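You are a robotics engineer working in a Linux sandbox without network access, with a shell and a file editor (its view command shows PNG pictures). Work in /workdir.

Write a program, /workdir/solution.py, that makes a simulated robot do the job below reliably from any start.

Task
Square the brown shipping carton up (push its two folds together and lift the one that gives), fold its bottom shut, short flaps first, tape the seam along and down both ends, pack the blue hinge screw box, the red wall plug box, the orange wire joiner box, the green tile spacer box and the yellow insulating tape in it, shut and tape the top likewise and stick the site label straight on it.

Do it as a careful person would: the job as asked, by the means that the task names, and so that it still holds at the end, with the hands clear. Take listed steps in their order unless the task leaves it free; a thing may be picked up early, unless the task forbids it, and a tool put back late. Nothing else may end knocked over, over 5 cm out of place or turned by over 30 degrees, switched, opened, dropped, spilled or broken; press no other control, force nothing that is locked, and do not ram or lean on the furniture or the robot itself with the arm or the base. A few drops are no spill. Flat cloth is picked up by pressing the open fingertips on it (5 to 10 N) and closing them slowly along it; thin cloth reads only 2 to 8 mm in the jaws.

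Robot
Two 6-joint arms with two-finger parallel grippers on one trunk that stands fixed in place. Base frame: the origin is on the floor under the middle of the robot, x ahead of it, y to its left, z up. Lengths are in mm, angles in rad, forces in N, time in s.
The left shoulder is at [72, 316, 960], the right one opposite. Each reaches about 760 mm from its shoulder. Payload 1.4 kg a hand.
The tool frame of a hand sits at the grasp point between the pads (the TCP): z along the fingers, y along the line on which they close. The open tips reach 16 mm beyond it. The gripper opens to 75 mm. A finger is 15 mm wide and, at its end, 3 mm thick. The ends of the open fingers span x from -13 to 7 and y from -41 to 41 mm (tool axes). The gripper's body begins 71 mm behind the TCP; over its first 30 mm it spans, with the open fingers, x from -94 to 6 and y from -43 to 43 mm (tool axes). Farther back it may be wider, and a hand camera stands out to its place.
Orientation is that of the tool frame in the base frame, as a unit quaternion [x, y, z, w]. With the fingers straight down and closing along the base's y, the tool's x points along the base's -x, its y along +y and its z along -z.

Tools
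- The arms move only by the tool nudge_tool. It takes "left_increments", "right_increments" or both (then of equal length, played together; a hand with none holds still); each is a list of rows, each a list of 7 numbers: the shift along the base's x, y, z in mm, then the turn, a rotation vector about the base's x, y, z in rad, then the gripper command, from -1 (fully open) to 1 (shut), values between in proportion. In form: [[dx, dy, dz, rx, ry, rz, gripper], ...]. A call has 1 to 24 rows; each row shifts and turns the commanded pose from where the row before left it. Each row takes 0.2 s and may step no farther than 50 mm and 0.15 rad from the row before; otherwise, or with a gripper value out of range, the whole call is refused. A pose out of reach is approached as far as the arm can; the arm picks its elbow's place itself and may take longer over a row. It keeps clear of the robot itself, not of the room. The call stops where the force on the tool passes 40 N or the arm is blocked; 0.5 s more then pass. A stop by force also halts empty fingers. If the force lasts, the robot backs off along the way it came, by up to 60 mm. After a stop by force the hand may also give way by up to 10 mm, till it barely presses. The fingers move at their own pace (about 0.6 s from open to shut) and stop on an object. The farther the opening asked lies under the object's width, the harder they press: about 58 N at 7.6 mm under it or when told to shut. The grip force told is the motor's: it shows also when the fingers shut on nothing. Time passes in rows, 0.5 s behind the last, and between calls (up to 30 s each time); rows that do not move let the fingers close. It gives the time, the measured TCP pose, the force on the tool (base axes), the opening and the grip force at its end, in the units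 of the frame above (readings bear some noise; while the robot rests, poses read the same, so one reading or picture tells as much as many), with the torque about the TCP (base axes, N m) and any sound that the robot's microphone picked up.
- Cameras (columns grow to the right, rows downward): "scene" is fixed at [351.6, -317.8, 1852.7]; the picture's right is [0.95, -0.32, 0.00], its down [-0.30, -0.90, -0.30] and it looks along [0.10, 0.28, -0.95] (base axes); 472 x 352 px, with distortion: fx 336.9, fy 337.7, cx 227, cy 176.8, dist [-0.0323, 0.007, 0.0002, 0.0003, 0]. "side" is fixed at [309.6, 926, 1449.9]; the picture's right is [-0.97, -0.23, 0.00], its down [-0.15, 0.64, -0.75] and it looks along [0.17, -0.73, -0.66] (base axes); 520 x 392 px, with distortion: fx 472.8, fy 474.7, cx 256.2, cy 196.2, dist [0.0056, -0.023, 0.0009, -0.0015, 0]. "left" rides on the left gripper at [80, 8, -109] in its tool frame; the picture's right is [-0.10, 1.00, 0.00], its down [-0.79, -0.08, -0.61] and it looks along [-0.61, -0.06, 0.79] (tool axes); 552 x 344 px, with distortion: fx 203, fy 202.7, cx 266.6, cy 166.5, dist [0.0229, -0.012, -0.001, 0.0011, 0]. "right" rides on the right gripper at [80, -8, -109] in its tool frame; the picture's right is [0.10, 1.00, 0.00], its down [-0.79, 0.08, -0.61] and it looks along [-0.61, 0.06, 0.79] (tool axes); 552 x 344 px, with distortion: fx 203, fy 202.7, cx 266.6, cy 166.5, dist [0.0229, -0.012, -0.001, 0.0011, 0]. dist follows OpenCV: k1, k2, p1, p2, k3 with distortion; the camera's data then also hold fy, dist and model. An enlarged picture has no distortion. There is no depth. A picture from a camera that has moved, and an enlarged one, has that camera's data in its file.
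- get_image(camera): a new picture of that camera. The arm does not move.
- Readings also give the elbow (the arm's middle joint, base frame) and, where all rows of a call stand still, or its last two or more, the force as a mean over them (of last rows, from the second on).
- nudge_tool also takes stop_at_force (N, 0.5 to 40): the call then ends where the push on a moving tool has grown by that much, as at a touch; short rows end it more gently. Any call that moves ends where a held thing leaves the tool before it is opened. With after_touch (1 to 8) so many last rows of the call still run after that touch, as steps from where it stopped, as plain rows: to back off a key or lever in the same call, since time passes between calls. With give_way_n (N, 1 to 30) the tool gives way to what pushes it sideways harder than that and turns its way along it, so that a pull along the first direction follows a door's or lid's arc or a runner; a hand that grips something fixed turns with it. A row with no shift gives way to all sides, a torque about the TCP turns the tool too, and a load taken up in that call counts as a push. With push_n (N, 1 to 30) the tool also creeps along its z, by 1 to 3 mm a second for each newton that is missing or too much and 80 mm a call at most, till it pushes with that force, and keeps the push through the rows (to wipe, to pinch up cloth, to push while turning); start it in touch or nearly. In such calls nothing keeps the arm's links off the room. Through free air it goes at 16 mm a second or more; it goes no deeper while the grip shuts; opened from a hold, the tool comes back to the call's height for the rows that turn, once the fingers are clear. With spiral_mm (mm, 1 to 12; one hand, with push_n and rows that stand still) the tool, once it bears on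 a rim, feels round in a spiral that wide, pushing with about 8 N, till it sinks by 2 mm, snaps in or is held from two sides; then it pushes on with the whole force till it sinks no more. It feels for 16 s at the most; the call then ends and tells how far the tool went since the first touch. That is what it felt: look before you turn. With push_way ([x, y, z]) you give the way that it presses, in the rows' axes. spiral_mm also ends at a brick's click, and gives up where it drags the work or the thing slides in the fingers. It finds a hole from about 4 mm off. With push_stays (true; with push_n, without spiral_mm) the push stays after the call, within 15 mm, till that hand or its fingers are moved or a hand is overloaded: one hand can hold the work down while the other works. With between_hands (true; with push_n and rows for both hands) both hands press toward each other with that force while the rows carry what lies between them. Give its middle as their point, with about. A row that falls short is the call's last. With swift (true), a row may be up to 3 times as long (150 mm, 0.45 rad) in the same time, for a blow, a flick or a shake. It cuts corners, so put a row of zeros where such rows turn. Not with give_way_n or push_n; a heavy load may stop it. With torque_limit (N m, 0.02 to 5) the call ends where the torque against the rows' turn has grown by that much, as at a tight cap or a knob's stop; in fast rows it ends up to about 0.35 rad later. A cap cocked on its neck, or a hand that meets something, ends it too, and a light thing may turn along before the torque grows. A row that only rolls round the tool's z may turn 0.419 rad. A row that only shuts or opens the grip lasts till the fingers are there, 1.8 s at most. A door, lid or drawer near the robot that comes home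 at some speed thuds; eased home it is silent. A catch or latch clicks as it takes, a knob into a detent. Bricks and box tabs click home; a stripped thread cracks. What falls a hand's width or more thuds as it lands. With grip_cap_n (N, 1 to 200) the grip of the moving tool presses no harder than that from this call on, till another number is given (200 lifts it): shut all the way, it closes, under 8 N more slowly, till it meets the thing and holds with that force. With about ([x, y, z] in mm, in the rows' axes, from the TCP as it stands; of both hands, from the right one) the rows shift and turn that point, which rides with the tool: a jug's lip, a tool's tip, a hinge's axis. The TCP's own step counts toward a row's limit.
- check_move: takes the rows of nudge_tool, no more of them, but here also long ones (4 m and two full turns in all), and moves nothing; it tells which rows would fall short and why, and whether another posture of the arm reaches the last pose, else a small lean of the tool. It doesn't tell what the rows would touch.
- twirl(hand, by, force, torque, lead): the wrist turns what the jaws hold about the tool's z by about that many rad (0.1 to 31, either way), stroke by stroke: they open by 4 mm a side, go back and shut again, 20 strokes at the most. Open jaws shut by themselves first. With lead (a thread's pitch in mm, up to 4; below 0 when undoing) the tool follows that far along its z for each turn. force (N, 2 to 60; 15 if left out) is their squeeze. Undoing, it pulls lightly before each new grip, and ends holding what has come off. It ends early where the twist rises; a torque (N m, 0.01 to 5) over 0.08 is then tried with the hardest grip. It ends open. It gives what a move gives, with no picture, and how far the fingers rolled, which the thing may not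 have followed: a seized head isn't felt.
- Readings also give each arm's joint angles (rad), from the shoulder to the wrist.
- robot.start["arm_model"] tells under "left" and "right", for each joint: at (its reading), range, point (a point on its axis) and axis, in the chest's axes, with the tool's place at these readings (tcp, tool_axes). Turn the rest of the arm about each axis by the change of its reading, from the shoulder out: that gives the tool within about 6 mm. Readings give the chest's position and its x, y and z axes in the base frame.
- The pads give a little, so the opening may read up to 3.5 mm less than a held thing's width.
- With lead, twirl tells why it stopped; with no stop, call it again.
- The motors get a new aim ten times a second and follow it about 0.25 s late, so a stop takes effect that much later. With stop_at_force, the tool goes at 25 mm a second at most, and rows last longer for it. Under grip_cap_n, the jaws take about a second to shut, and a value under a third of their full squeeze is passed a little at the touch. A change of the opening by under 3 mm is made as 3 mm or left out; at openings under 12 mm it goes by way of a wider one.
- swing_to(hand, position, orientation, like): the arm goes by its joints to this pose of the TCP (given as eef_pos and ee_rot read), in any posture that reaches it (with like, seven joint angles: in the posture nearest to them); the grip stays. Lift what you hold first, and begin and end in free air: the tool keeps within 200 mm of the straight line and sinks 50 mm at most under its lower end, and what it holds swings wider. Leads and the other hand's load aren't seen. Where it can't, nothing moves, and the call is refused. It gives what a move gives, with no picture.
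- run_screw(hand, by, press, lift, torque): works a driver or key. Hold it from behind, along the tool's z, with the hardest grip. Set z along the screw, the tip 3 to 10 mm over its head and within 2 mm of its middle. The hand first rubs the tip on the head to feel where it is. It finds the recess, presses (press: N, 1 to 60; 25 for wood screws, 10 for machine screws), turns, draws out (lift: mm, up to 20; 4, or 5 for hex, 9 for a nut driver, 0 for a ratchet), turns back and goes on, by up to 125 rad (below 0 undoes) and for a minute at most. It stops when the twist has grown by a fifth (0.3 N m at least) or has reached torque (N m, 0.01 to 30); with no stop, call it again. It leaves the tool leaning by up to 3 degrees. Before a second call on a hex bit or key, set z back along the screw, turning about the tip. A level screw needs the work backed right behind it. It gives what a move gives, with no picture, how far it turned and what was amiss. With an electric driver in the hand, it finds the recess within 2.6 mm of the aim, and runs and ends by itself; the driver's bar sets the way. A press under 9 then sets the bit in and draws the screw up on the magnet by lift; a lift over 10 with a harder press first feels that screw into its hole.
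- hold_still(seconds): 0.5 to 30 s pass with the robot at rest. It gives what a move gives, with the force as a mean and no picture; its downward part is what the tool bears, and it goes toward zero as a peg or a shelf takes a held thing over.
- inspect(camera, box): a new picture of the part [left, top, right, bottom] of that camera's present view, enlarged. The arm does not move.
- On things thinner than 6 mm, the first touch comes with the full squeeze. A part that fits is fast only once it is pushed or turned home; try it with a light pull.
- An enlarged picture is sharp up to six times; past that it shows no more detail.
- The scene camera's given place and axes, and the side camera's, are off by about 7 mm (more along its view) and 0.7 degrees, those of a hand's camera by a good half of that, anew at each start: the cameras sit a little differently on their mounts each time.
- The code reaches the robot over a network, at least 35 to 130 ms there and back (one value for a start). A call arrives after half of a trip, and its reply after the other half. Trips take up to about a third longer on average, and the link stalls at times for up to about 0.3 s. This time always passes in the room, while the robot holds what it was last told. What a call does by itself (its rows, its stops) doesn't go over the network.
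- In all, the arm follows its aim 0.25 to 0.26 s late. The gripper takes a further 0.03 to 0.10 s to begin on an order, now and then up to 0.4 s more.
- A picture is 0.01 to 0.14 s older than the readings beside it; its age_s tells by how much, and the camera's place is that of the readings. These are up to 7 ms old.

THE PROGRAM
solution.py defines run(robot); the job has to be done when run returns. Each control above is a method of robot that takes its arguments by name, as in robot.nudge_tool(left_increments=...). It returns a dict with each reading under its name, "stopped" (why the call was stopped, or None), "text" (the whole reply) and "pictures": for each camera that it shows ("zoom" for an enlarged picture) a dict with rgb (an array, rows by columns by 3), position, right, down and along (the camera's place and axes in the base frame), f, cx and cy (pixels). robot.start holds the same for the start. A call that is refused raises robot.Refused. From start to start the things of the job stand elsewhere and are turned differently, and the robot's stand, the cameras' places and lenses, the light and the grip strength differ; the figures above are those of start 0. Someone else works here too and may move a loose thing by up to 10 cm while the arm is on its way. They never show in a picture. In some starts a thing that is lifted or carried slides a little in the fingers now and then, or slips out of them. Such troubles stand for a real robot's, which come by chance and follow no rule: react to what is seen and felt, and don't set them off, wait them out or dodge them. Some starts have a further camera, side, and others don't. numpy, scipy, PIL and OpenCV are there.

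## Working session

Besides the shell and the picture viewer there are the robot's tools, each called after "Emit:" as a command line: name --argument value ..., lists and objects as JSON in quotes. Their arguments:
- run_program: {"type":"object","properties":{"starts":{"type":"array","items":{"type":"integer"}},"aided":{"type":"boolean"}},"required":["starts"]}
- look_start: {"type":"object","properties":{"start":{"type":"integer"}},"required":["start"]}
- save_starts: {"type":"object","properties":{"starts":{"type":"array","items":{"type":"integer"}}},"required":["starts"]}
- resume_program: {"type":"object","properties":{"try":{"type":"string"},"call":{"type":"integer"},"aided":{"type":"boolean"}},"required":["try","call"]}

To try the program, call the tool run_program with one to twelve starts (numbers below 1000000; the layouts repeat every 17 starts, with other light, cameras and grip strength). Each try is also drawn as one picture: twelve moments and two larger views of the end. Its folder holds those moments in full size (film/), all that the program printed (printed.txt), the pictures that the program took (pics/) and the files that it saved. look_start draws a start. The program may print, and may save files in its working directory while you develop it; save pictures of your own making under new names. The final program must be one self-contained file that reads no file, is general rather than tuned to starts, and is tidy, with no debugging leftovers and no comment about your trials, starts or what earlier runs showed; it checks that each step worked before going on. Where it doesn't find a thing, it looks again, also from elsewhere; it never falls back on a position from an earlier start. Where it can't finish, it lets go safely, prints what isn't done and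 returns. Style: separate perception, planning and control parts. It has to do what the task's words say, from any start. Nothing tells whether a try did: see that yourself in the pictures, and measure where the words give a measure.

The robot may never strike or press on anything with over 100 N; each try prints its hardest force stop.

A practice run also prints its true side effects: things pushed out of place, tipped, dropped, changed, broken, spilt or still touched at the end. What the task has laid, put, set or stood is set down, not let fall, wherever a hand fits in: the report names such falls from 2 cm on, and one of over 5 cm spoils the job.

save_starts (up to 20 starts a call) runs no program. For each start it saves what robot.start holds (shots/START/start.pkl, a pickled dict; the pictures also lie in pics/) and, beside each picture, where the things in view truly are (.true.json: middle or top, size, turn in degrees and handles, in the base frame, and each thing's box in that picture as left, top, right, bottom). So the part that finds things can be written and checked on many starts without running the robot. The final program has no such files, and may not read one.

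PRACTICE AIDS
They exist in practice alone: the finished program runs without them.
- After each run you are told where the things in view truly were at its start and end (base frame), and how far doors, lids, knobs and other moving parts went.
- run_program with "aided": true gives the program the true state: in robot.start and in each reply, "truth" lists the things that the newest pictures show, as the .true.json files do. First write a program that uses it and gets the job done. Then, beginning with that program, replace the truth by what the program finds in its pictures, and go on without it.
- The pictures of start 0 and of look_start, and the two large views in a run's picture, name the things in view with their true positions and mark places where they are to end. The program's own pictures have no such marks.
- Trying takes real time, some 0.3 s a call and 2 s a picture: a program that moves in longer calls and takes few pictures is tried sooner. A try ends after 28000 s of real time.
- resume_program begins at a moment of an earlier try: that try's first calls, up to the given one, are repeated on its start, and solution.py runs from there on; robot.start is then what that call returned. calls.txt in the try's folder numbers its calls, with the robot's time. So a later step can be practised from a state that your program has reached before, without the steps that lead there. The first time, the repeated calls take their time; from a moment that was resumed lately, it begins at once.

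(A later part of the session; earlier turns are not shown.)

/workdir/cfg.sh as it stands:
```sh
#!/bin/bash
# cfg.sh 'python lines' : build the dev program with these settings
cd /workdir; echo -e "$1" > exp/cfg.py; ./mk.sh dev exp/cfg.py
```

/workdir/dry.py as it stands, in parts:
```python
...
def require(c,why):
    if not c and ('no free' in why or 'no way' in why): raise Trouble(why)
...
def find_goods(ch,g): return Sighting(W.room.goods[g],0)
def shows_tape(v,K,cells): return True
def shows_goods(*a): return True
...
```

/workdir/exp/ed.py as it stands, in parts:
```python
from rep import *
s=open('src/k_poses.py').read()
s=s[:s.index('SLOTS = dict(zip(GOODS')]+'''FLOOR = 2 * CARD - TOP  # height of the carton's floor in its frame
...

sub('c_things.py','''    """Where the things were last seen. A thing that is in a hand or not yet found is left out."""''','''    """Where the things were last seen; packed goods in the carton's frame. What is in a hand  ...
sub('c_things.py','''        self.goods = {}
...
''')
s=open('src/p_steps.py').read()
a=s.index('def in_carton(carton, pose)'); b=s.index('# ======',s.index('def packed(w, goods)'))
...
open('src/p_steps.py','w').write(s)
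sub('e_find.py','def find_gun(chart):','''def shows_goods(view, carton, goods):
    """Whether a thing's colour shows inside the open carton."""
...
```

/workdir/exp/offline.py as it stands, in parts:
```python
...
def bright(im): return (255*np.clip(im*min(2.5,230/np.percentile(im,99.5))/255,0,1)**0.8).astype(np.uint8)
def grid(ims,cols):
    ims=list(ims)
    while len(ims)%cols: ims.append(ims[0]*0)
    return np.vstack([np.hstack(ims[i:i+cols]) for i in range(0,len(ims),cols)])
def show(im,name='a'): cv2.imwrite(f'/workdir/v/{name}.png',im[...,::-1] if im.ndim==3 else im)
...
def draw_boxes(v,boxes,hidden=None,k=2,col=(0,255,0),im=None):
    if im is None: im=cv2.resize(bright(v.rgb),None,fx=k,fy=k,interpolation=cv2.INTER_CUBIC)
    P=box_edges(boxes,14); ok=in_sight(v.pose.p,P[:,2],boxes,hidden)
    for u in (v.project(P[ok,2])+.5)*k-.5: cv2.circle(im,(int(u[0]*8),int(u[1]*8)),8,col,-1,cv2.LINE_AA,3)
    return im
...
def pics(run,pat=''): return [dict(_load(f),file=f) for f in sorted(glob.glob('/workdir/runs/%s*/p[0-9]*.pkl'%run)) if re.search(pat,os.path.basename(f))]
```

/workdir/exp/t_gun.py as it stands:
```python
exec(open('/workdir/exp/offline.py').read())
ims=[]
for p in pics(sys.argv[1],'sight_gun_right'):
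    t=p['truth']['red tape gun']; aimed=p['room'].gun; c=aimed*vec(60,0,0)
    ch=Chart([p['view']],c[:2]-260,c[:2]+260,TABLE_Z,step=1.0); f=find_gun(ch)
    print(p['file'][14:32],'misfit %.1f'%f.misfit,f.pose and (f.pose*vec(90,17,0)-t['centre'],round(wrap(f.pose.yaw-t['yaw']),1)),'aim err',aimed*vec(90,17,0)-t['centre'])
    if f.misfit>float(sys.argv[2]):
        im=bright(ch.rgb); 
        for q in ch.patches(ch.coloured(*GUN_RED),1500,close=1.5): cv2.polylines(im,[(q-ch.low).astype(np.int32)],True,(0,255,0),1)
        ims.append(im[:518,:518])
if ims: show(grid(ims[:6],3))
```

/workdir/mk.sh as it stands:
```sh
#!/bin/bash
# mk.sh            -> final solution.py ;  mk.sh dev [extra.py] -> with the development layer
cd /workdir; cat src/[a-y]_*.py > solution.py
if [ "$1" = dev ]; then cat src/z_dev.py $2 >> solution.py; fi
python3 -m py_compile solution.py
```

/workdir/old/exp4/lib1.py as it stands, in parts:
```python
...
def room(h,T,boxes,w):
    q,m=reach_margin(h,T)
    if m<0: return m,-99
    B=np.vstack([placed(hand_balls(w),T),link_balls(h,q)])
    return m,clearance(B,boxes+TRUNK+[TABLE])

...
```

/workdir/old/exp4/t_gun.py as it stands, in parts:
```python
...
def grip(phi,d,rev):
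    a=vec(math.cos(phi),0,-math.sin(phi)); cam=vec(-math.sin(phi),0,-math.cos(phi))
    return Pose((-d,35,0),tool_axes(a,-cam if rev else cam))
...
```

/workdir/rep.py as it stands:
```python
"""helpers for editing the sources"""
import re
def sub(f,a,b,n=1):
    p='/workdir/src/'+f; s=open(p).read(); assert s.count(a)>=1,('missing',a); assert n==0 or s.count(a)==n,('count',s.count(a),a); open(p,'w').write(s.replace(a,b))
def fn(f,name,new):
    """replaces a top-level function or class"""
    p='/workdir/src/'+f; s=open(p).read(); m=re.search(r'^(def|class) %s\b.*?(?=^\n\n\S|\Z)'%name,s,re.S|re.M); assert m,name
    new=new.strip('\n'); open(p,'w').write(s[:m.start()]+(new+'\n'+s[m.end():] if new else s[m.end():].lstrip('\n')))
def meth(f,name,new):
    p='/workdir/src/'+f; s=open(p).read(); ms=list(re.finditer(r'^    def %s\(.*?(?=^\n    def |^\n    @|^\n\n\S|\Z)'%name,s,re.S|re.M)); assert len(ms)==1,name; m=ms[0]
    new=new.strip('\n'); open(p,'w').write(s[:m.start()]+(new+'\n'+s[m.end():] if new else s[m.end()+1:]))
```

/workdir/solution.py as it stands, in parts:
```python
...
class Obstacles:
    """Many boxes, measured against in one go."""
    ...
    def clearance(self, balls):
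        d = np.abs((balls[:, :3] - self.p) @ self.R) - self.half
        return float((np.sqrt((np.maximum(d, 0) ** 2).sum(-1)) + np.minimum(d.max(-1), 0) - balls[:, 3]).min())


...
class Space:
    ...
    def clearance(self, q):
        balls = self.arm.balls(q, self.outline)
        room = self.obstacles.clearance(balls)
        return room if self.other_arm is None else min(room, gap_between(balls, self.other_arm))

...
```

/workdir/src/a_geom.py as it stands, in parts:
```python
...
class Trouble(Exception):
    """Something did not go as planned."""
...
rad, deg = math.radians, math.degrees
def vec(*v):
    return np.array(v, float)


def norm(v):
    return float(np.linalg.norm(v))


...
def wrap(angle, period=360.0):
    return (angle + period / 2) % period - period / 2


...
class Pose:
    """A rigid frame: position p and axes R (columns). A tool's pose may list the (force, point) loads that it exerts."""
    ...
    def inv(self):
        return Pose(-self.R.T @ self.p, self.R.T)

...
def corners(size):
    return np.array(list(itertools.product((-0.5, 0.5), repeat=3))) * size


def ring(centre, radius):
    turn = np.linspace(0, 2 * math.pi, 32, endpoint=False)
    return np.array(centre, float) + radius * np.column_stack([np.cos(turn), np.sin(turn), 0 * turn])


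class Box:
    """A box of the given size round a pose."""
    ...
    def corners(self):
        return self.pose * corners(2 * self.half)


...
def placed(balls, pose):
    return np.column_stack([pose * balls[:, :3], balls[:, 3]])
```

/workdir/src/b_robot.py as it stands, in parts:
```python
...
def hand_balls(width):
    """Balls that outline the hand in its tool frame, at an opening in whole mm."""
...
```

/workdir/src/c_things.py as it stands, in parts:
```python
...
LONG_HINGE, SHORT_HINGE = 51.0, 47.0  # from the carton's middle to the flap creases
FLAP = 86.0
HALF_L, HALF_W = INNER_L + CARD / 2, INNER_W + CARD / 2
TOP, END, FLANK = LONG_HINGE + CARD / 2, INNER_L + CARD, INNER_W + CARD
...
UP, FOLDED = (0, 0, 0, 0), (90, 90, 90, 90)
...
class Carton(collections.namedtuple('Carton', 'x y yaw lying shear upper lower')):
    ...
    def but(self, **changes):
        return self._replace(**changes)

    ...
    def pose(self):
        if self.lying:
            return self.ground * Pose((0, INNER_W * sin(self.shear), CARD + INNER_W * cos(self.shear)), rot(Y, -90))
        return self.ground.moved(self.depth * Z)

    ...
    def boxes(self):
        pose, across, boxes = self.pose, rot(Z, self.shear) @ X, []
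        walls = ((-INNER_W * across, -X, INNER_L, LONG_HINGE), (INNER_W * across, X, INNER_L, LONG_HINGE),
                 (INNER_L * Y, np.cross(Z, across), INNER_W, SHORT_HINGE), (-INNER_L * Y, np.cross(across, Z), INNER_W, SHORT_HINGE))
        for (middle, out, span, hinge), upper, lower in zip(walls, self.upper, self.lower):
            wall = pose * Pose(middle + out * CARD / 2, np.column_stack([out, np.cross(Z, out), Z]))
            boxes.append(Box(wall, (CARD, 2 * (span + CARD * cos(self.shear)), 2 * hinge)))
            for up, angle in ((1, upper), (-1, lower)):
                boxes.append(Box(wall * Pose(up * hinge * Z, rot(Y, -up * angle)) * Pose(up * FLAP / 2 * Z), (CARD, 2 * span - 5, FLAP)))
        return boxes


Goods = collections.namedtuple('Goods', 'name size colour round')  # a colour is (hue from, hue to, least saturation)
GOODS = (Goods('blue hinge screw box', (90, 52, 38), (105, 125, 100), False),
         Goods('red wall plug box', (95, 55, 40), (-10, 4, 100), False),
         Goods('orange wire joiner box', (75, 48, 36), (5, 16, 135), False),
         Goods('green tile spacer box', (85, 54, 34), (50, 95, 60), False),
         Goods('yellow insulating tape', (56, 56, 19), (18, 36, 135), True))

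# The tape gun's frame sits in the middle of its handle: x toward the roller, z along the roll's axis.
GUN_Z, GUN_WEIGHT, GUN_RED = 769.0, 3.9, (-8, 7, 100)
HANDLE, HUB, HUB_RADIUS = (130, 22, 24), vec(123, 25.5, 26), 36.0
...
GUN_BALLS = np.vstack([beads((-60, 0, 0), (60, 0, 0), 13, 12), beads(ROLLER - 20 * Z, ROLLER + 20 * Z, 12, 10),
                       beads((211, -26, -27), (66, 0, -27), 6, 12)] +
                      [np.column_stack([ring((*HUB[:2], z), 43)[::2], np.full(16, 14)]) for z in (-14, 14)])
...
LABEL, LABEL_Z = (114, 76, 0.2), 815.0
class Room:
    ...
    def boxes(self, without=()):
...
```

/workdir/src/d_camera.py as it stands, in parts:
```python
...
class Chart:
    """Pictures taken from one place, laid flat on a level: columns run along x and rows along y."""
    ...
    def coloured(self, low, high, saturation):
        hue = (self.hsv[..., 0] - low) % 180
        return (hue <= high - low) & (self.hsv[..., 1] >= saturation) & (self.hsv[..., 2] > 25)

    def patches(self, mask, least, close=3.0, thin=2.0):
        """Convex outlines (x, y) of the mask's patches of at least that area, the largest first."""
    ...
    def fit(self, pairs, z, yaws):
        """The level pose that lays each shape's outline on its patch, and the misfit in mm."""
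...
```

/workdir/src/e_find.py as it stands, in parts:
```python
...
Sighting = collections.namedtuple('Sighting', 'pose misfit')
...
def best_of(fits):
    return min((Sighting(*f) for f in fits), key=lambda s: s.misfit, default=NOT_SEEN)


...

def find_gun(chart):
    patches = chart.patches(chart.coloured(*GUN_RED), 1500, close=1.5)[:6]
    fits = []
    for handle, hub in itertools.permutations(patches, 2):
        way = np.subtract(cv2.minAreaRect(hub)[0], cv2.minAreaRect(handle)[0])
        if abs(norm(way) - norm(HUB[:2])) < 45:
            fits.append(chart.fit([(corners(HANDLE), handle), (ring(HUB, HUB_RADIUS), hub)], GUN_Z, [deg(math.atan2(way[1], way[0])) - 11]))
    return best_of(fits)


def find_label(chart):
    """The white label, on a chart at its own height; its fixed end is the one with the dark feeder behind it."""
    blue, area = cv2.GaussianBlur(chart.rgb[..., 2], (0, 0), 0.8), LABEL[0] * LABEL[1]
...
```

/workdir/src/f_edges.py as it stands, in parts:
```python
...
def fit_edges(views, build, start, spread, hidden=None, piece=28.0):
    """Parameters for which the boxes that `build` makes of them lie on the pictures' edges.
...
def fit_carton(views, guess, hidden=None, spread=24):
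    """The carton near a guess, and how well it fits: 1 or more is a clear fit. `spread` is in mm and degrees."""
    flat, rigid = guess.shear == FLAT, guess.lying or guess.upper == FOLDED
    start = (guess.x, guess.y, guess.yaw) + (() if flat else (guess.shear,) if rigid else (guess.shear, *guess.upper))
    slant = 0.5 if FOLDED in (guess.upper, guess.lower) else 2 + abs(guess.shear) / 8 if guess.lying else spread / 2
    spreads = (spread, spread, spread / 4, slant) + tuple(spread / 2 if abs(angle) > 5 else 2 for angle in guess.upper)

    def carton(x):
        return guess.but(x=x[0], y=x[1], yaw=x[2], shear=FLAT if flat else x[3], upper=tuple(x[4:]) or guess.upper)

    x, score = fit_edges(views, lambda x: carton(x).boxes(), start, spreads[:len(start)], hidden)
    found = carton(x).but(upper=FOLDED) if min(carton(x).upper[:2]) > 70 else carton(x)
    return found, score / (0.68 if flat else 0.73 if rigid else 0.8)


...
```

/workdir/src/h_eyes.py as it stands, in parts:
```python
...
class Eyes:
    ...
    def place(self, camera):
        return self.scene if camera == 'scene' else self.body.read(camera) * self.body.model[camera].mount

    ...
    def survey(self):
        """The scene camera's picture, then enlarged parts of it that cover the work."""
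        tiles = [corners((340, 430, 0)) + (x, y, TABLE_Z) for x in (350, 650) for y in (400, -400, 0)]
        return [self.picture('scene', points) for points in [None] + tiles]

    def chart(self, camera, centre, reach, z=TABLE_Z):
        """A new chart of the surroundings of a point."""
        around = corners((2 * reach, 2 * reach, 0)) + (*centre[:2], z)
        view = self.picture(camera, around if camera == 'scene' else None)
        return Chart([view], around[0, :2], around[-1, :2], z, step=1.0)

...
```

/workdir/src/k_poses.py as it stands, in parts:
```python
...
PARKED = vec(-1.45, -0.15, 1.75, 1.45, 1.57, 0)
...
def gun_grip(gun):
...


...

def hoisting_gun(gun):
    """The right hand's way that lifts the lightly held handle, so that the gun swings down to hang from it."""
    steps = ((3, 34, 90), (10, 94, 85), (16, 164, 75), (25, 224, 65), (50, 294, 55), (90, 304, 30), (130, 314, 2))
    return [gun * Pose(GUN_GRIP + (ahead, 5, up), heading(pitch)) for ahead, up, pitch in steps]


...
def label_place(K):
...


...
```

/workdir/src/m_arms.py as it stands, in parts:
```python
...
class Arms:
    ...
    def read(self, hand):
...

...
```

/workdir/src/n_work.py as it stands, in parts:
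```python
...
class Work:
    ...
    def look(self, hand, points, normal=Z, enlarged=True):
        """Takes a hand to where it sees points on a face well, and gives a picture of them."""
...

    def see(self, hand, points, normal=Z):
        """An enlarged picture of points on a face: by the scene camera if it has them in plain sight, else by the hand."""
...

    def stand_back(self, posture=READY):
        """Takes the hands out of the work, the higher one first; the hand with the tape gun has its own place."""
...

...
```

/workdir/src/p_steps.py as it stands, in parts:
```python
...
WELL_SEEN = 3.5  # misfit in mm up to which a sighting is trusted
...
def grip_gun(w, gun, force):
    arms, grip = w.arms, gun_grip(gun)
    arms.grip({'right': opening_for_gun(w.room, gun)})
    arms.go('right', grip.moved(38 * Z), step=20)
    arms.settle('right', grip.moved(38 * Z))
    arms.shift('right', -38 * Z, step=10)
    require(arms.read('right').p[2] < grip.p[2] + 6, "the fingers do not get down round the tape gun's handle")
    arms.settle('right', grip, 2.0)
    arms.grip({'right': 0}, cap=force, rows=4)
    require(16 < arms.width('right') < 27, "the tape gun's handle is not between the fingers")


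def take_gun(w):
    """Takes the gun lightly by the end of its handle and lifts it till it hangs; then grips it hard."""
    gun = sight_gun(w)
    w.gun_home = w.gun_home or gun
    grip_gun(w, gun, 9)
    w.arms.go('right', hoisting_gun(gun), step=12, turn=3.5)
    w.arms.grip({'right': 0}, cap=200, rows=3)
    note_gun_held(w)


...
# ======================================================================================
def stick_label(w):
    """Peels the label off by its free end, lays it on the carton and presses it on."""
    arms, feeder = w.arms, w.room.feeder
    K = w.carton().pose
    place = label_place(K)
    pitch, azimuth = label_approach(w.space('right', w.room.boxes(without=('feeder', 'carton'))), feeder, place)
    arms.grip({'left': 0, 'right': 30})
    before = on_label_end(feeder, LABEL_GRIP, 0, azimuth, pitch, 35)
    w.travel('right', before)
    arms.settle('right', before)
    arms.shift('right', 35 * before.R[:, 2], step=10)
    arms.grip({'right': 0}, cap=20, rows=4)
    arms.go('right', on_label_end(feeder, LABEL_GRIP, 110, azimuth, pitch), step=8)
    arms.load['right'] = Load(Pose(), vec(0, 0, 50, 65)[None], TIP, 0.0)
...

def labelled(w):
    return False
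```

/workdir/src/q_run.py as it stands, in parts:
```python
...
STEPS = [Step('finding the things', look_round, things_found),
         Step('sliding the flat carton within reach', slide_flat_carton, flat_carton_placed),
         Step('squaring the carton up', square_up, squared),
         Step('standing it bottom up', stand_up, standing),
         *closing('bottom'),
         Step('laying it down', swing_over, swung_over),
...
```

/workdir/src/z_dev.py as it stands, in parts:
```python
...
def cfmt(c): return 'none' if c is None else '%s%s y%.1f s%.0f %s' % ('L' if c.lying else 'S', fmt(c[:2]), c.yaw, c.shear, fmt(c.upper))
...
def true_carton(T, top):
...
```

View /workdir/v/a.png

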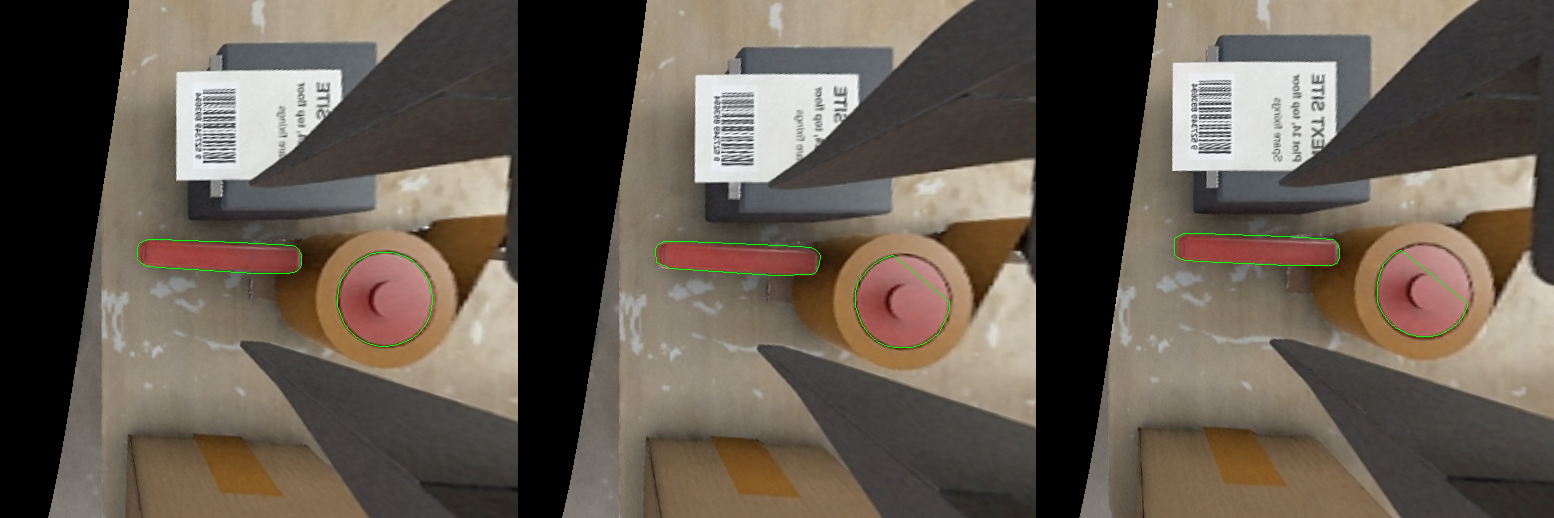

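```bash
cd /workdir; python3 - <<'E'
from rep import *
fn('e_find.py','find_gun','''
def find_gun(chart):
    """By its red handle and its red hub, which may glare."""
    low, high, saturation = GUN_RED
    fits = []
    for share in (1, 0.7):
        for handle, hub in itertools.permutations(chart.patches(chart.coloured(low, high, share * saturation), 1500, close=1.5)[:6], 2):
            way = np.subtract(cv2.minAreaRect(hub)[0], cv2.minAreaRect(handle)[0])
            if 0.7 < norm(way) / norm(HUB[:2]) < 1.6:
                fits.append(chart.fit([(corners(HANDLE), handle), (ring(HUB, HUB_RADIUS), hub)], GUN_Z, [deg(math.atan2(way[1], way[0])) - 11]))
    return best_of(fits)
''')
sub('p_steps.py',"require(arms.read('right').p[2] < grip.p[2] + 6,","require(arms.read('right').p[2] < grip.p[2] + 10,")
sub('p_steps.py',"w.gun_home = w.gun_home or gun\n","w.gun_home = w.gun_home or gun_place(w.room, gun)\n")
sub('k_poses.py','''def hoisting_gun(gun):''','''def gun_place(room, gun):
    """Where to put the gun back: where it lay, or a little aside where that leaves the hand more room."""
    others = Obstacles(room.boxes(without=('gun',)))

    def ease(place):
        return min(20, others.clearance(placed(hand_balls(44), gun_grip(place))), others.clearance(placed(GUN_BALLS, place)))

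    return max((gun * Pose(aside * Y) for aside in range(-18, 19, 3)), key=lambda place: ease(place) - norm(place.p - gun.p) / 4)


def hoisting_gun(gun):''')
E
python3 exp/t_gun.py 067 9; cat > /tmp/x.py <<'E'
_gp=gun_place
def gun_place(room,gun):
    r=_gp(room,gun); NOTES.append('aside %d'%(gun.inv()*r.p)[1]); return r
E
./dry.py -s 25 25 -x /tmp/x.py
```

```text
067_start0/p0507_s misfit 1.4 (array([4.6, 2. , 0. ]), 0.1) aim err [32.   8.6  0. ]
067_start0/p0509_s misfit 1.7 (array([6.4, 0.2, 0. ]), -0.0) aim err [4.6 2.1 0. ]
067_start0/p0520_s misfit 1.5 (array([ 3.5, -1.2,  0. ]), 0.3) aim err [ 3.4 -0.2  0. ]
067_start0/p0533_s misfit 1.5 (array([3.6, 0.3, 0. ]), 0.5) aim err [ 3.5 -1.3  0. ]
067_start0/p0545_s misfit 1.6 (array([4.7, 0.7, 0. ]), 0.6) aim err [3.5 0.9 0. ]
067_start0/p0624_s misfit 1.4 (array([3.9, 0.5, 0. ]), 0.7) aim err [2.  8.6 0. ]
25 aside all 0
25 tape_left_half:6 lo all 5
25 tape_left_half:9 lo all 5
25 tape_left_half:17 lo all 5
25 put_gun_back:9 ro L5:-4 L10:-6 L12:2 L13:-4
calls/robot s/cpu 0:48/120/4 1:48/120/4 2:48/118/4
```

```bash
cd /workdir; python3 - <<'E'
from rep import *
sub('p_steps.py','''def stick_label(w):
    """Peels the label off by its free end, lays it on the carton and presses it on."""
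    arms, feeder = w.arms, w.room.feeder
    K = w.carton().pose
    place = label_place(K)
''','''def sight_label(w):
    """Looks at the label on its feeder from the hand; if it is not there, at that whole side of the table."""
    for _ in range(3):
        aimed = w.room.feeder
        view = w.look('right', aimed * corners((190, 150, 0)), enlarged=False)
        found = find_label(Chart([view], aimed.p[:2] - 200, aimed.p[:2] + 200, LABEL_Z, step=1.0))
        if found.misfit < WELL_SEEN:
            w.room.feeder = found.pose
            return found.pose
        w.stand_back(PARKED)
        found = find_label(Chart(w.eyes.survey(), (150, -750), (750, -200), LABEL_Z))
        w.room.feeder = found.pose if found.misfit < 2 * WELL_SEEN else aimed
    raise Trouble('the label is not on its feeder')


def stick_label(w):
    """Peels the label off by its free end, lays it on the carton and presses it on."""
    arms, place = w.arms, label_place(w.carton().pose)
    feeder = sight_label(w)
''')
fn('p_steps.py','labelled','''
def labelled(w):
    carton = w.carton()
    top = carton.pose * (corners((2 * FLANK, 2 * END, 0)) + TOP * Z)
    found = find_label(Chart([w.see('left', top)], top.min(0)[:2] - 10, top.max(0)[:2] + 10, top[0, 2], step=1.0))
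    if found.misfit > 2 * WELL_SEEN:
        return False
    require(abs(wrap(found.pose.yaw - label_place(carton.pose).yaw, 180)) < 10, 'the label is stuck on askew')
    return True
''')
E
cat >> /tmp/x.py <<'E'
E
python3 - <<'E'
s=open('/workdir/dry.py').read()
s=s.replace("def shows_tape(","def find_label(ch): return Sighting(W.room.feeder,0)\nChart=lambda *a,**k:None\nSTEPS[-1]=STEPS[-1]._replace(done=lambda w:False)\ndef shows_tape(")
open('/workdir/dry.py','w').write(s)
E
./dry.py -s 26 26;  ./cfg.sh "LAST_STEP=26; ASSIST={'carton'}; TRIES=2; SNAP='stick_label|tape_.*half'; SNAP_CAMS=('side',)"
```

```text
calls/robot s/cpu 0:18/51/3 1:18/51/3 2:17/44/3
```

Emit:
resume_program --try "067_start0" --call 503 --aided true

```text
start 0: the program ran to its end; ended at 1212 s after 188 calls; force stops 0; side effects: none; picture: runs/068_start0/film.png
truly, at the start (base frame, mm): brown shipping carton middle [520.0, 100.0, 742.0], turned -90.0 degrees; blue hinge screw box middle [398.0, 312.0, 759.0], turned 68.0 degrees; brown shipping carton inside top [475.0, 100.0, 828.0], turned -90.0 degrees; red wall plug box middle [418.0, 500.0, 760.0], turned -6.0 degrees; orange wire joiner box middle [703.0, 355.0, 758.0], turned -160.0 degrees; green tile spacer box middle [525.0, 311.0, 757.0], turned -90.0 degrees; yellow insulating tape middle [632.0, 482.0, 749.0], turned -110.0 degrees; site label middle [440.0, -415.0, 815.0], turned -90.0 degrees; brown shipping carton back bottom flap middle [426.0, -70.0, 752.0], turned to 0.0 degrees (shut 90.0, open 0.0); brown shipping carton right bottom flap middle [430.0, -105.0, 745.0], turned to -0.0 degrees (shut 90.0, open 0.0); brown shipping carton front bottom flap middle [426.0, 100.0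, 742.0], turned to 0.0 degrees (shut 90.0, open 0.0); brown shipping carton left bottom flap middle [430.0, 135.0, 749.0], turned to 0.0 degrees (shut 90.0, open 0.0); brown shipping carton back wall middle [520.0, -70.0, 752.0], turned to 178.0 degrees (shut 90.0, open 0.0); brown shipping carton left wall middle [520.0, 135.0, 749.0], turned to 2.0 degrees (shut 90.0, open 0.0); brown shipping carton back top flap middle [614.0, -70.0, 752.0], turned to 0.0 degrees (shut 90.0, open 0.0); brown shipping carton front top flap middle [614.0, 100.0, 742.0], turned to 0.0 degrees (shut 90.0, open 0.0)
truly, at the end (base frame, mm): brown shipping carton middle [531.0, -15.0, 792.0], turned -88.0 degrees; blue hinge screw box middle [492.0, -89.0, 766.0], turned -90.0 degrees; red wall plug box middle [416.0, -86.0, 767.0], turned -86.0 degrees; yellow insulating tape middle [455.0, -83.0, 796.0], turned 162.0 degrees; site label middle [399.0, -19.0, 845.0], turned 5.0 degrees; label feeder middle [466.0, -415.0, 777.0], turned -90.0 degrees
truly, parts that move: brown shipping carton back bottom flap turns from 90 (shut) to 0 (open) degrees: 0 at the start, 0 to 90.1 on the way, 90 at the end; brown shipping carton right bottom flap turns from 90 (shut) to 0 (open) degrees: -0 at the start, -0 to 89.9 on the way, 89.7 at the end; brown shipping carton front bottom flap turns from 90 (shut) to 0 (open) degrees: 0 at the start, 0 to 90.1 on the way, 90 at the end; brown shipping carton left bottom flap turns from 90 (shut) to 0 (open) degrees: 0 at the start, 0 to 89.9 on the way, 89.7 at the end; brown shipping carton back wall turns from 90 (shut) to 0 (open) degrees: 178 at the start, 91.1 to 178 on the way, 91.2 at the end; brown shipping carton left wall turns from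 90 (shut) to 0 (open) degrees: 2 at the start, 2 to 88.9 on the way, 88.8 at the end; brown shipping carton back top flap turns from 90 (shut) to 0 (open) degrees: 0 at the start, -0.7 to 90.3 on the way, 90.2 at the end; brown shipping carton front top flap turns from 90 (shut) to 0 (open) degrees: 0 at the start, -0.1 to 90.3 on the way, 90.2 at the end
reached the end, cpu 11
```

```bash
cd /workdir; ./lg 068 25 26 '==|!!|SEEN|heard|grip_gun|put_gun|genexpr|stick_label|sight_label|leant' | cut -c1-170; python3 exp/t_roller.py 068 'half:1[0145]' | cut -c1-130
```

```text
##### 068_start0
== 25 taping the top (resume at 503, t=935)
#509 grip_gun:2 R(409 -326 868) e(4 -2 -2) F(-3 1 0) w33.0
#510 grip_gun:3 R(409 -326 789) e(4 -1 1) F(-1 0 0) w33.0
#511 grip_gun:4 R(403 -325 785) e(2 -1 -2) F(2 0 -1) w33.0
#512 grip_gun:4 R(403 -325 785) e(-1 -1 -5) F(0 0 -1) w33.0
#513 grip_gun:4 R(407 -325 789) e(1 -1 -4) F(0 0 0) w33.0
#514 grip_gun:5 R(412 -324 763) e(6 0 8) F(0 2 4) w32.8
   !! TROUBLE at grip_gun:6 the fingers do not get down round the tape gun's handle
#521 grip_gun:2 R(407 -325 871) e(1 -1 1) F(-1 0 0) w31.8
#522 grip_gun:3 R(409 -325 791) e(4 -1 3) F(0 0 0) w31.8
#523 grip_gun:4 R(404 -324 785) e(3 -1 0) F(1 0 0) w31.8
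#524 grip_gun:4 R(403 -324 786) e(1 -1 -2) F(0 0 0) w31.8
#525 grip_gun:4 R(405 -324 789) e(1 -1 -2) F(-4 0 -1) w31.8
#526 grip_gun:5 R(408 -324 761) e(4 0 8) F(-1 1 3) w31.8
   !! TROUBLE at grip_gun:6 the fingers do not get down round the tape gun's handle
#533 grip_gun:2 R(408 -324 869) e(3 0 -1) F(1 0 0) w31.8
#534 grip_gun:3 R(409 -324 790) e(4 -1 2) F(0 0 0) w31.8
#535 grip_gun:4 R(404 -323 786) e(3 -1 0) F(1 0 0) w31.8
#536 grip_gun:4 R(403 -323 786) e(1 -1 -3) F(0 1 0) w31.8
#537 grip_gun:4 R(405 -323 789) e(1 -1 -2) F(-1 -1 0) w31.8
#538 grip_gun:5 R(408 -323 758) e(4 -1 6) F(-1 0 2) w31.7
#539 grip_gun:7 R(408 -322 755) e(7 1 10) F(0 2 4) w31.7
#540 grip_gun:7 R(408 -321 751) e(9 3 12) F(3 2 6) w31.5
#541 grip_gun:7 R(407 -321 750) e(11 5 11) F(1 3 7) w31.5
#542 grip_gun:8 R(405 -324 745) e(10 2 7) F(0 2 4) w21.9
   SEEN S(441 -17) y1.7 s1 (48 52 89 63)  TRUE S(440 -18) y2.0 s1 (47 53 88 88) fits (1.17) 1 1.17
#558 tape_right_half:10 R(457 -153 1037) e(2 -1 -2) F(-1 -1 3) w21.8 | S(440 -18) y2.0 s1 (90 90 90 88) heard: rip
#560 tape_right_half:11 R(460 -300 1017) e(0 5 -7) F(-1 1 2) w21.8 heard: rip, rip, rip
#564 tape_right_half:13 R(461 -354 956) e(0 2 -2) F(2 -6 -6) w21.8 heard: rip
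#566 tape_right_half:14 R(463 -353 923) e(2 3 -1) F(0 -6 -1) w21.8 | S(441 -18) y2.0 s1 (90 90 90 88) heard: rip, snap, rip
#568 tape_right_half:15 R(464 -321 1135) e(3 0 -6) F(-1 0 -8) w21.8 heard: snap
   SEEN S(442 -18) y1.7 s1 (90 90 90 90)  TRUE S(440 -18) y2.0 s1 (90 90 90 90) fits (1.12 0.91) 2 1.12
#585 tape_left_half:10 R(467 138 1034) e(1 -3 -5) F(1 10 -2) w21.8 heard: rip, snap, rip
#587 tape_left_half:11 R(467 135 1064) e(1 -6 -6) F(-3 0 -7) w21.8 heard: snap, rip
#593 tape_left_half:14 R(462 26 1088) e(1 0 -2) F(-2 -2 2) w21.8 heard: rip
#595 tape_left_half:15 R(465 -68 1086) e(2 3 -4) F(0 1 3) w21.8 heard: rip
#597 tape_left_half:16 R(460 -280 1133) e(1 -2 -5) F(-1 0 -5) w21.8 heard: rip, snap
#604 put_gun_back:5 R(642 -303 1041) e(0 1 -6) F(-3 1 -4) w21.8
#605 put_gun_back:7 R(642 -305 984) e(0 -1 -3) F(2 0 -3) w21.8
#606 put_gun_back:8 R(641 -305 984) e(0 -1 -3) F(0 0 -1) w22.1
#607 put_gun_back:9 R(453 -320 784) e(8 -7 25) F(-3 0 -1) w22.2
#608 put_gun_back:9 R(449 -319 762) e(4 -6 3) F(-4 -1 2) w22.1
#609 put_gun_back:15 R(449 -317 762) e(5 -4 3) F(1 0 0) w32.0
#610 put_gun_back:16 R(446 -317 847) e(1 -3 -2) F(0 0 -1) w32.0
   SEEN S(422 -20) y1.5 s2 (90 90 90 90)  TRUE S(444 -20) y2.0 s1 (90 90 90 90) fits (1.01) 1 1.01
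   !! carton seen wrongly
#618 <genexpr>:0 R(496 -245 876) e(3 -2 3) F(3 -1 0) w74.6
#621 <genexpr>:0 L(524 223 859) e(4 5 6) F(1 1 1) w60.2
   SEEN S(422 -20) y1.2 s2 (90 90 90 90)  TRUE S(444 -20) y2.0 s1 (90 90 90 90) fits (0.99 1.08 1.00) 3 1.08
   !! carton seen wrongly
== 26 sticking the label on (resume at 624, t=1120)
#629 sight_label:4 R(427 -461 881) e(-1 -1 2) F(-2 0 0) w74.6
#631 sight_label:9 L(87 502 1013) e(1 2 1) F(0 0 -1) w60.2
#632 sight_label:9 R(84 -512 1013) e(3 -2 1) F(0 0 0) w74.6
#640 sight_label:4 R(375 -467 869) e(1 0 2) F(0 0 0) w74.6
#642 sight_label:9 R(83 -510 1011) e(1 0 -1) F(1 -1 0) w74.6
#650 sight_label:4 R(369 -439 885) e(-2 -2 2) F(-3 3 0) w74.6
#652 stick_label:5 L(86 499 1012) e(0 0 0) F(0 0 -1) w0.0 R(370 -439 885) e(0 -2 2) F(0 -1 0) w31.7
#653 stick_label:7 R(370 -420 830) e(1 0 -1) F(1 -2 -2) w31.7
#655 stick_label:8 R(369 -419 830) e(1 0 -1) F(1 -1 -1) w31.7
#657 stick_label:9 R(397 -414 817) e(-2 1 1) F(-1 1 1) w31.7
#659 stick_label:10 R(400 -415 826) e(1 0 10) F(-2 0 3) w0.3
#660 stick_label:11 R(400 -414 922) e(0 1 -3) F(0 0 -2) w0.3
#662 stick_label:14 R(405 -48 935) e(2 -2 0) F(0 0 0) w0.3
#664 stick_label:15 R(405 -46 936) e(3 -1 1) F(1 0 0) w0.3
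#666 stick_label:15 R(403 -46 932) e(3 -1 -3) F(0 -1 0) w0.3
#668 stick_label:15 R(402 -47 933) e(1 -2 -5) F(0 -1 -1) w0.3
#670 stick_label:18 R(403 -60 860) e(1 0 3) F(-2 -1 0) w0.3
#672 stick_label:23 L(403 28 889) e(1 4 3) F(0 0 0) w0.0
#674 stick_label:24 L(399 8 860) e(-3 4 -5) F(-1 1 -1) w0.0
#676 stick_label:25 L(392 -6 850) e(-11 11 3) F(-2 3 16) w0.0 | S(443 -20) y2.0 s1 (90 90 90 90)
#678 stick_label:26 R(403 -61 859) e(2 -1 2) F(0 0 0) w14.4 | S(444 -20) y2.0 s1 (90 90 90 90)
#679 stick_label:27 R(407 -140 882) e(0 2 -3) F(0 0 0) w14.4
#681 stick_label:28 L(400 -12 861) e(-3 5 -5) F(-1 2 -1) w0.0
#683 stick_label:29 L(402 -47 860) e(-3 23 -5) F(1 0 0) w0.0
#684 stick_label:29 L(402 -65 861) e(-3 4 -4) F(1 0 -1) w0.0
#686 stick_label:30 L(403 -65 901) e(-2 4 -4) F(-2 0 -1) w0.0
   SEEN S(445 -20) y1.7 s1 (90 90 90 90)  TRUE S(444 -20) y2.0 s1 (90 90 90 90) fits (1.02) 1 1.02
== end (resume at 689)
/workdir/runs/068_start0
558 tape_right_half:10 est roller [ 0.6 24.7  8. ] centre err [-7.3  0.8 -2.8] F [-1. -1.  3.] ['heard: rip']
560 tape_right_half:11 est roller [  -3.1 -103.     7.3] centre err [-6.1 -2.1 -2.4] F [-1.  1.  2.] ['heard: rip, rip, rip']
566 tape_right_half:14 est roller [  -1.8 -130.5  -52.7] centre err [-8.9  3.3  1.2] F [-0. -6. -1.] ['heard: rip, snap, rip']
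568 tape_right_half:15 est roller [  -0.4 -212.9   64.5] centre err [-7.2  3.   0.5] F [-1.  0. -8.] ['heard: snap']
585 tape_left_half:10 est roller [ -1.6 125.4 -51.5] centre err [-1.  -7.9  0.6] F [ 1. 10. -2.] ['heard: rip, snap, rip']
587 tape_left_half:11 est roller [ -2.5 123.5 -20.8] centre err [-1.6 -9.2 -1.7] F [-3.  0. -7.] ['heard: snap, rip']
593 tape_left_half:14 est roller [ -2.  108.9   9.2] centre err [-4.8 -2.7 -1.8] F [-2. -2.  2.] ['heard: rip']
595 tape_left_half:15 est roller [-3.3 20.7  8.5] centre err [-5.  -3.4 -2.8] F [0. 1. 3.] ['heard: rip']
```

View /workdir/runs/068_start0/film.png

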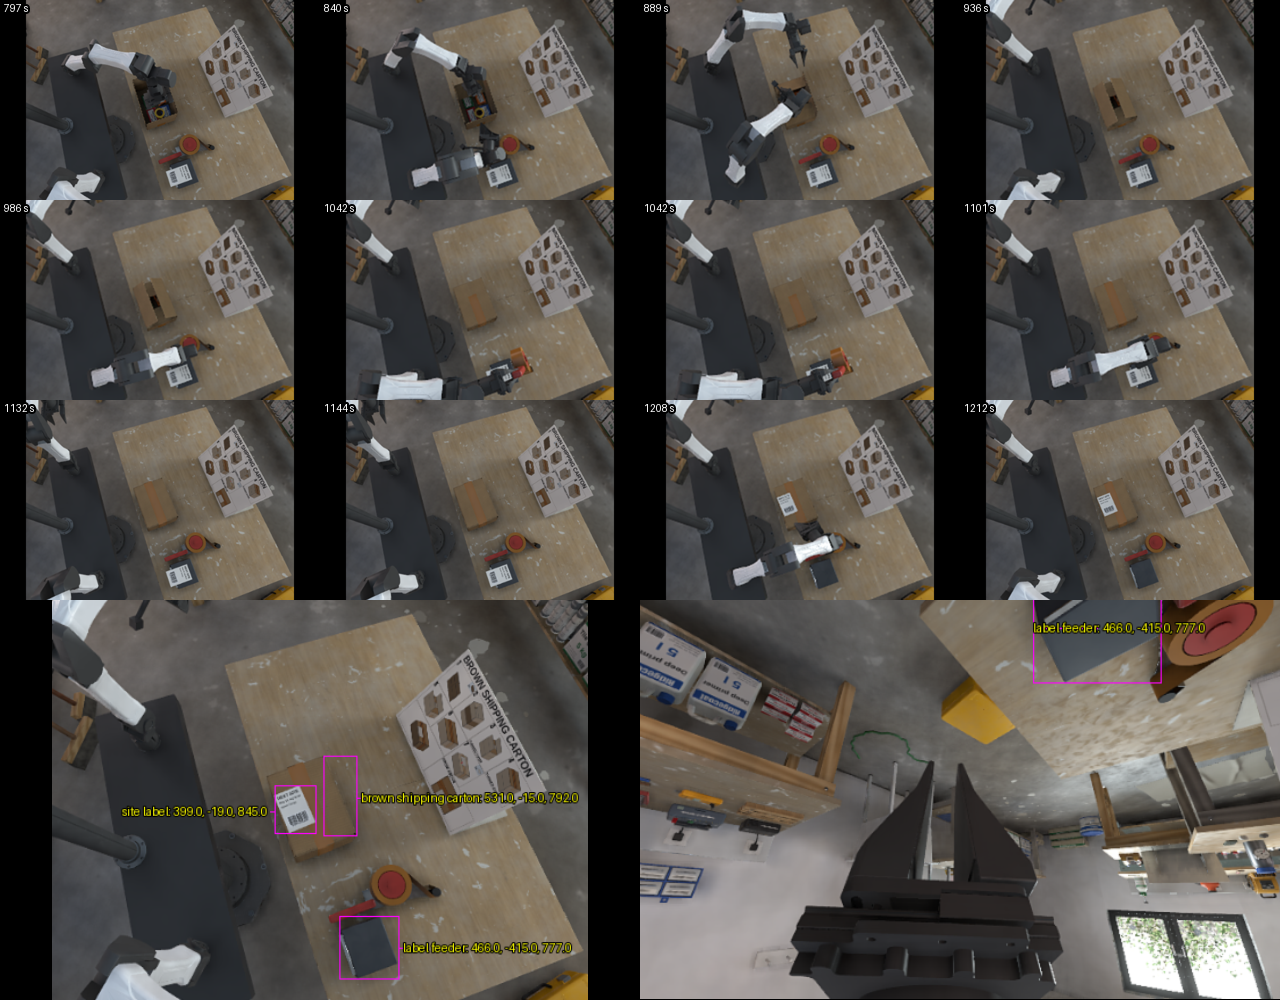

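```bash
cd /workdir; python3 - <<'E'
from rep import *
sub('f_edges.py',"x, score = fit_edges(views, lambda x: carton(x).boxes(), start,","x, score = fit_edges(views, lambda x: carton(x).boxes() + carton(x).tape(), start,")
sub('c_things.py','''        return boxes


Goods =''','''        return boxes

    def tape(self):
        """Thin boxes for the tape that keeps a shut end shut."""
        parts = [((0, 0, TOP), (TAPE, 2 * END, 2))] + [((0, s * END, TOP - 30), (TAPE, 2, 60)) for s in (-1, 1)]
        shut = [up for up, flaps in ((1, self.upper), (-1, self.lower)) if flaps == FOLDED]
        return [Box(self.pose * Pose(vec(1, 1, up) * middle), size) for up in shut for middle, size in parts]


Goods =''')
sub('c_things.py',"FLAP = 86.0\n","FLAP, TAPE = 86.0, 48.0               # their widths\n")
E
cat exp/t_cart.py | head -40; python3 - <<'E'
exec(open('/workdir/exp/offline.py').read())
ims=[]
for p in pics('068','sight_label_right'):
    a=p['room'].feeder; ch=Chart([p['view']],a.p[:2]-200,a.p[:2]+200,LABEL_Z,step=1.0); f=find_label(ch); print(f.misfit,f.pose and f.pose.p,f.pose and f.pose.yaw)
    ims.append(cv2.resize(bright(p['view'].rgb),(640,400))); ims.append(np.hstack([bright(ch.rgb)[:400,:400],np.zeros((400,240,3),np.uint8)]))
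for p in pics('068','views')[-4:]:
    t=true_carton(p['truth'],True); t=t.but(upper=FOLDED); c,s=fit_carton([p['view']],p['guesses'][0] if p['guesses'] else p['room'].carton,p['balls']); print(cfmt(c),cfmt(t),s)
    ims.append(cv2.resize(draw_boxes(p['view'],c.boxes()+c.tape(),p['balls']),(640,400)))
show(grid(ims[0:6:2]+ims[1:6:2]+ims[7:],3))
E
```

```text
exec(open('/workdir/exp/offline.py').read())
import time
def data(runs):
    D=[]
    for r in runs:
        for p in pics(r,'_carton_scene'):
            c=p['room'].carton; g=p['guesses'] or [c]
            top=g[0].lower==FOLDED
            t=true_carton(p['truth'],top); tilt=p['truth']['carton']['tilt']
            if t and tilt in (0,90,180): D.append((p,g+[c],t))
    return D
def good(c,t): return norm(np.subtract(c[:2],t[:2]))<8 and abs(c.yaw-t.yaw)<2.5 and abs(c.shear-t.shear)<4.5 and (c.lying or np.abs(np.subtract(c.upper,t.upper)).max()<12) and c.lying==t.lying
if __name__=='__main__':
  for p,g,t in data(['060','061','062','063','064','065']):
    t0=time.time(); v=[p['view']]; t=t.but(upper=UP) if t.lying else t
    c,s=fit_carton(v,t,p['balls'],24); dt=time.time()-t0
    wrong=[fit_carton(v,t.but(x=t.x+dx,y=t.y+dy),p['balls'],24) for dx,dy in((70,0),(-70,0),(0,70),(0,-70),(35,35),(-35,-35))]
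    print(p['file'][14:-17],cfmt(t),'ok' if good(c,t) else cfmt(c),'%.2f'%s,'%.1fs'%dt,' '.join('+' if good(a,t) else '%.2f'%b for a,b in wrong))
4.135738749278809 [ 440.9 -416.5  815. ] 1.0686791953578758
23.151334166564066 [ 579.9 -497.6  815. ] -122.52246985512885
0.842627681894162 [ 440.2 -416.4  815. ] -0.6561742905248511
S(445 -19) y2.0 s1 (90 90 90 90) S(444 -20) y2.0 s1 (90 90 90 90) 1.322419186160989
S(445 -19) y2.1 s1 (90 90 90 90) S(444 -20) y2.0 s1 (90 90 90 90) 1.3334670295454052
S(446 -20) y2.0 s1 (90 90 90 90) S(444 -20) y2.0 s1 (90 90 90 90) 1.3155092931773564
S(445 -19) y1.9 s1 (90 90 90 90) S(444 -20) y2.0 s1 (90 90 90 90) 1.2748020969025076
```

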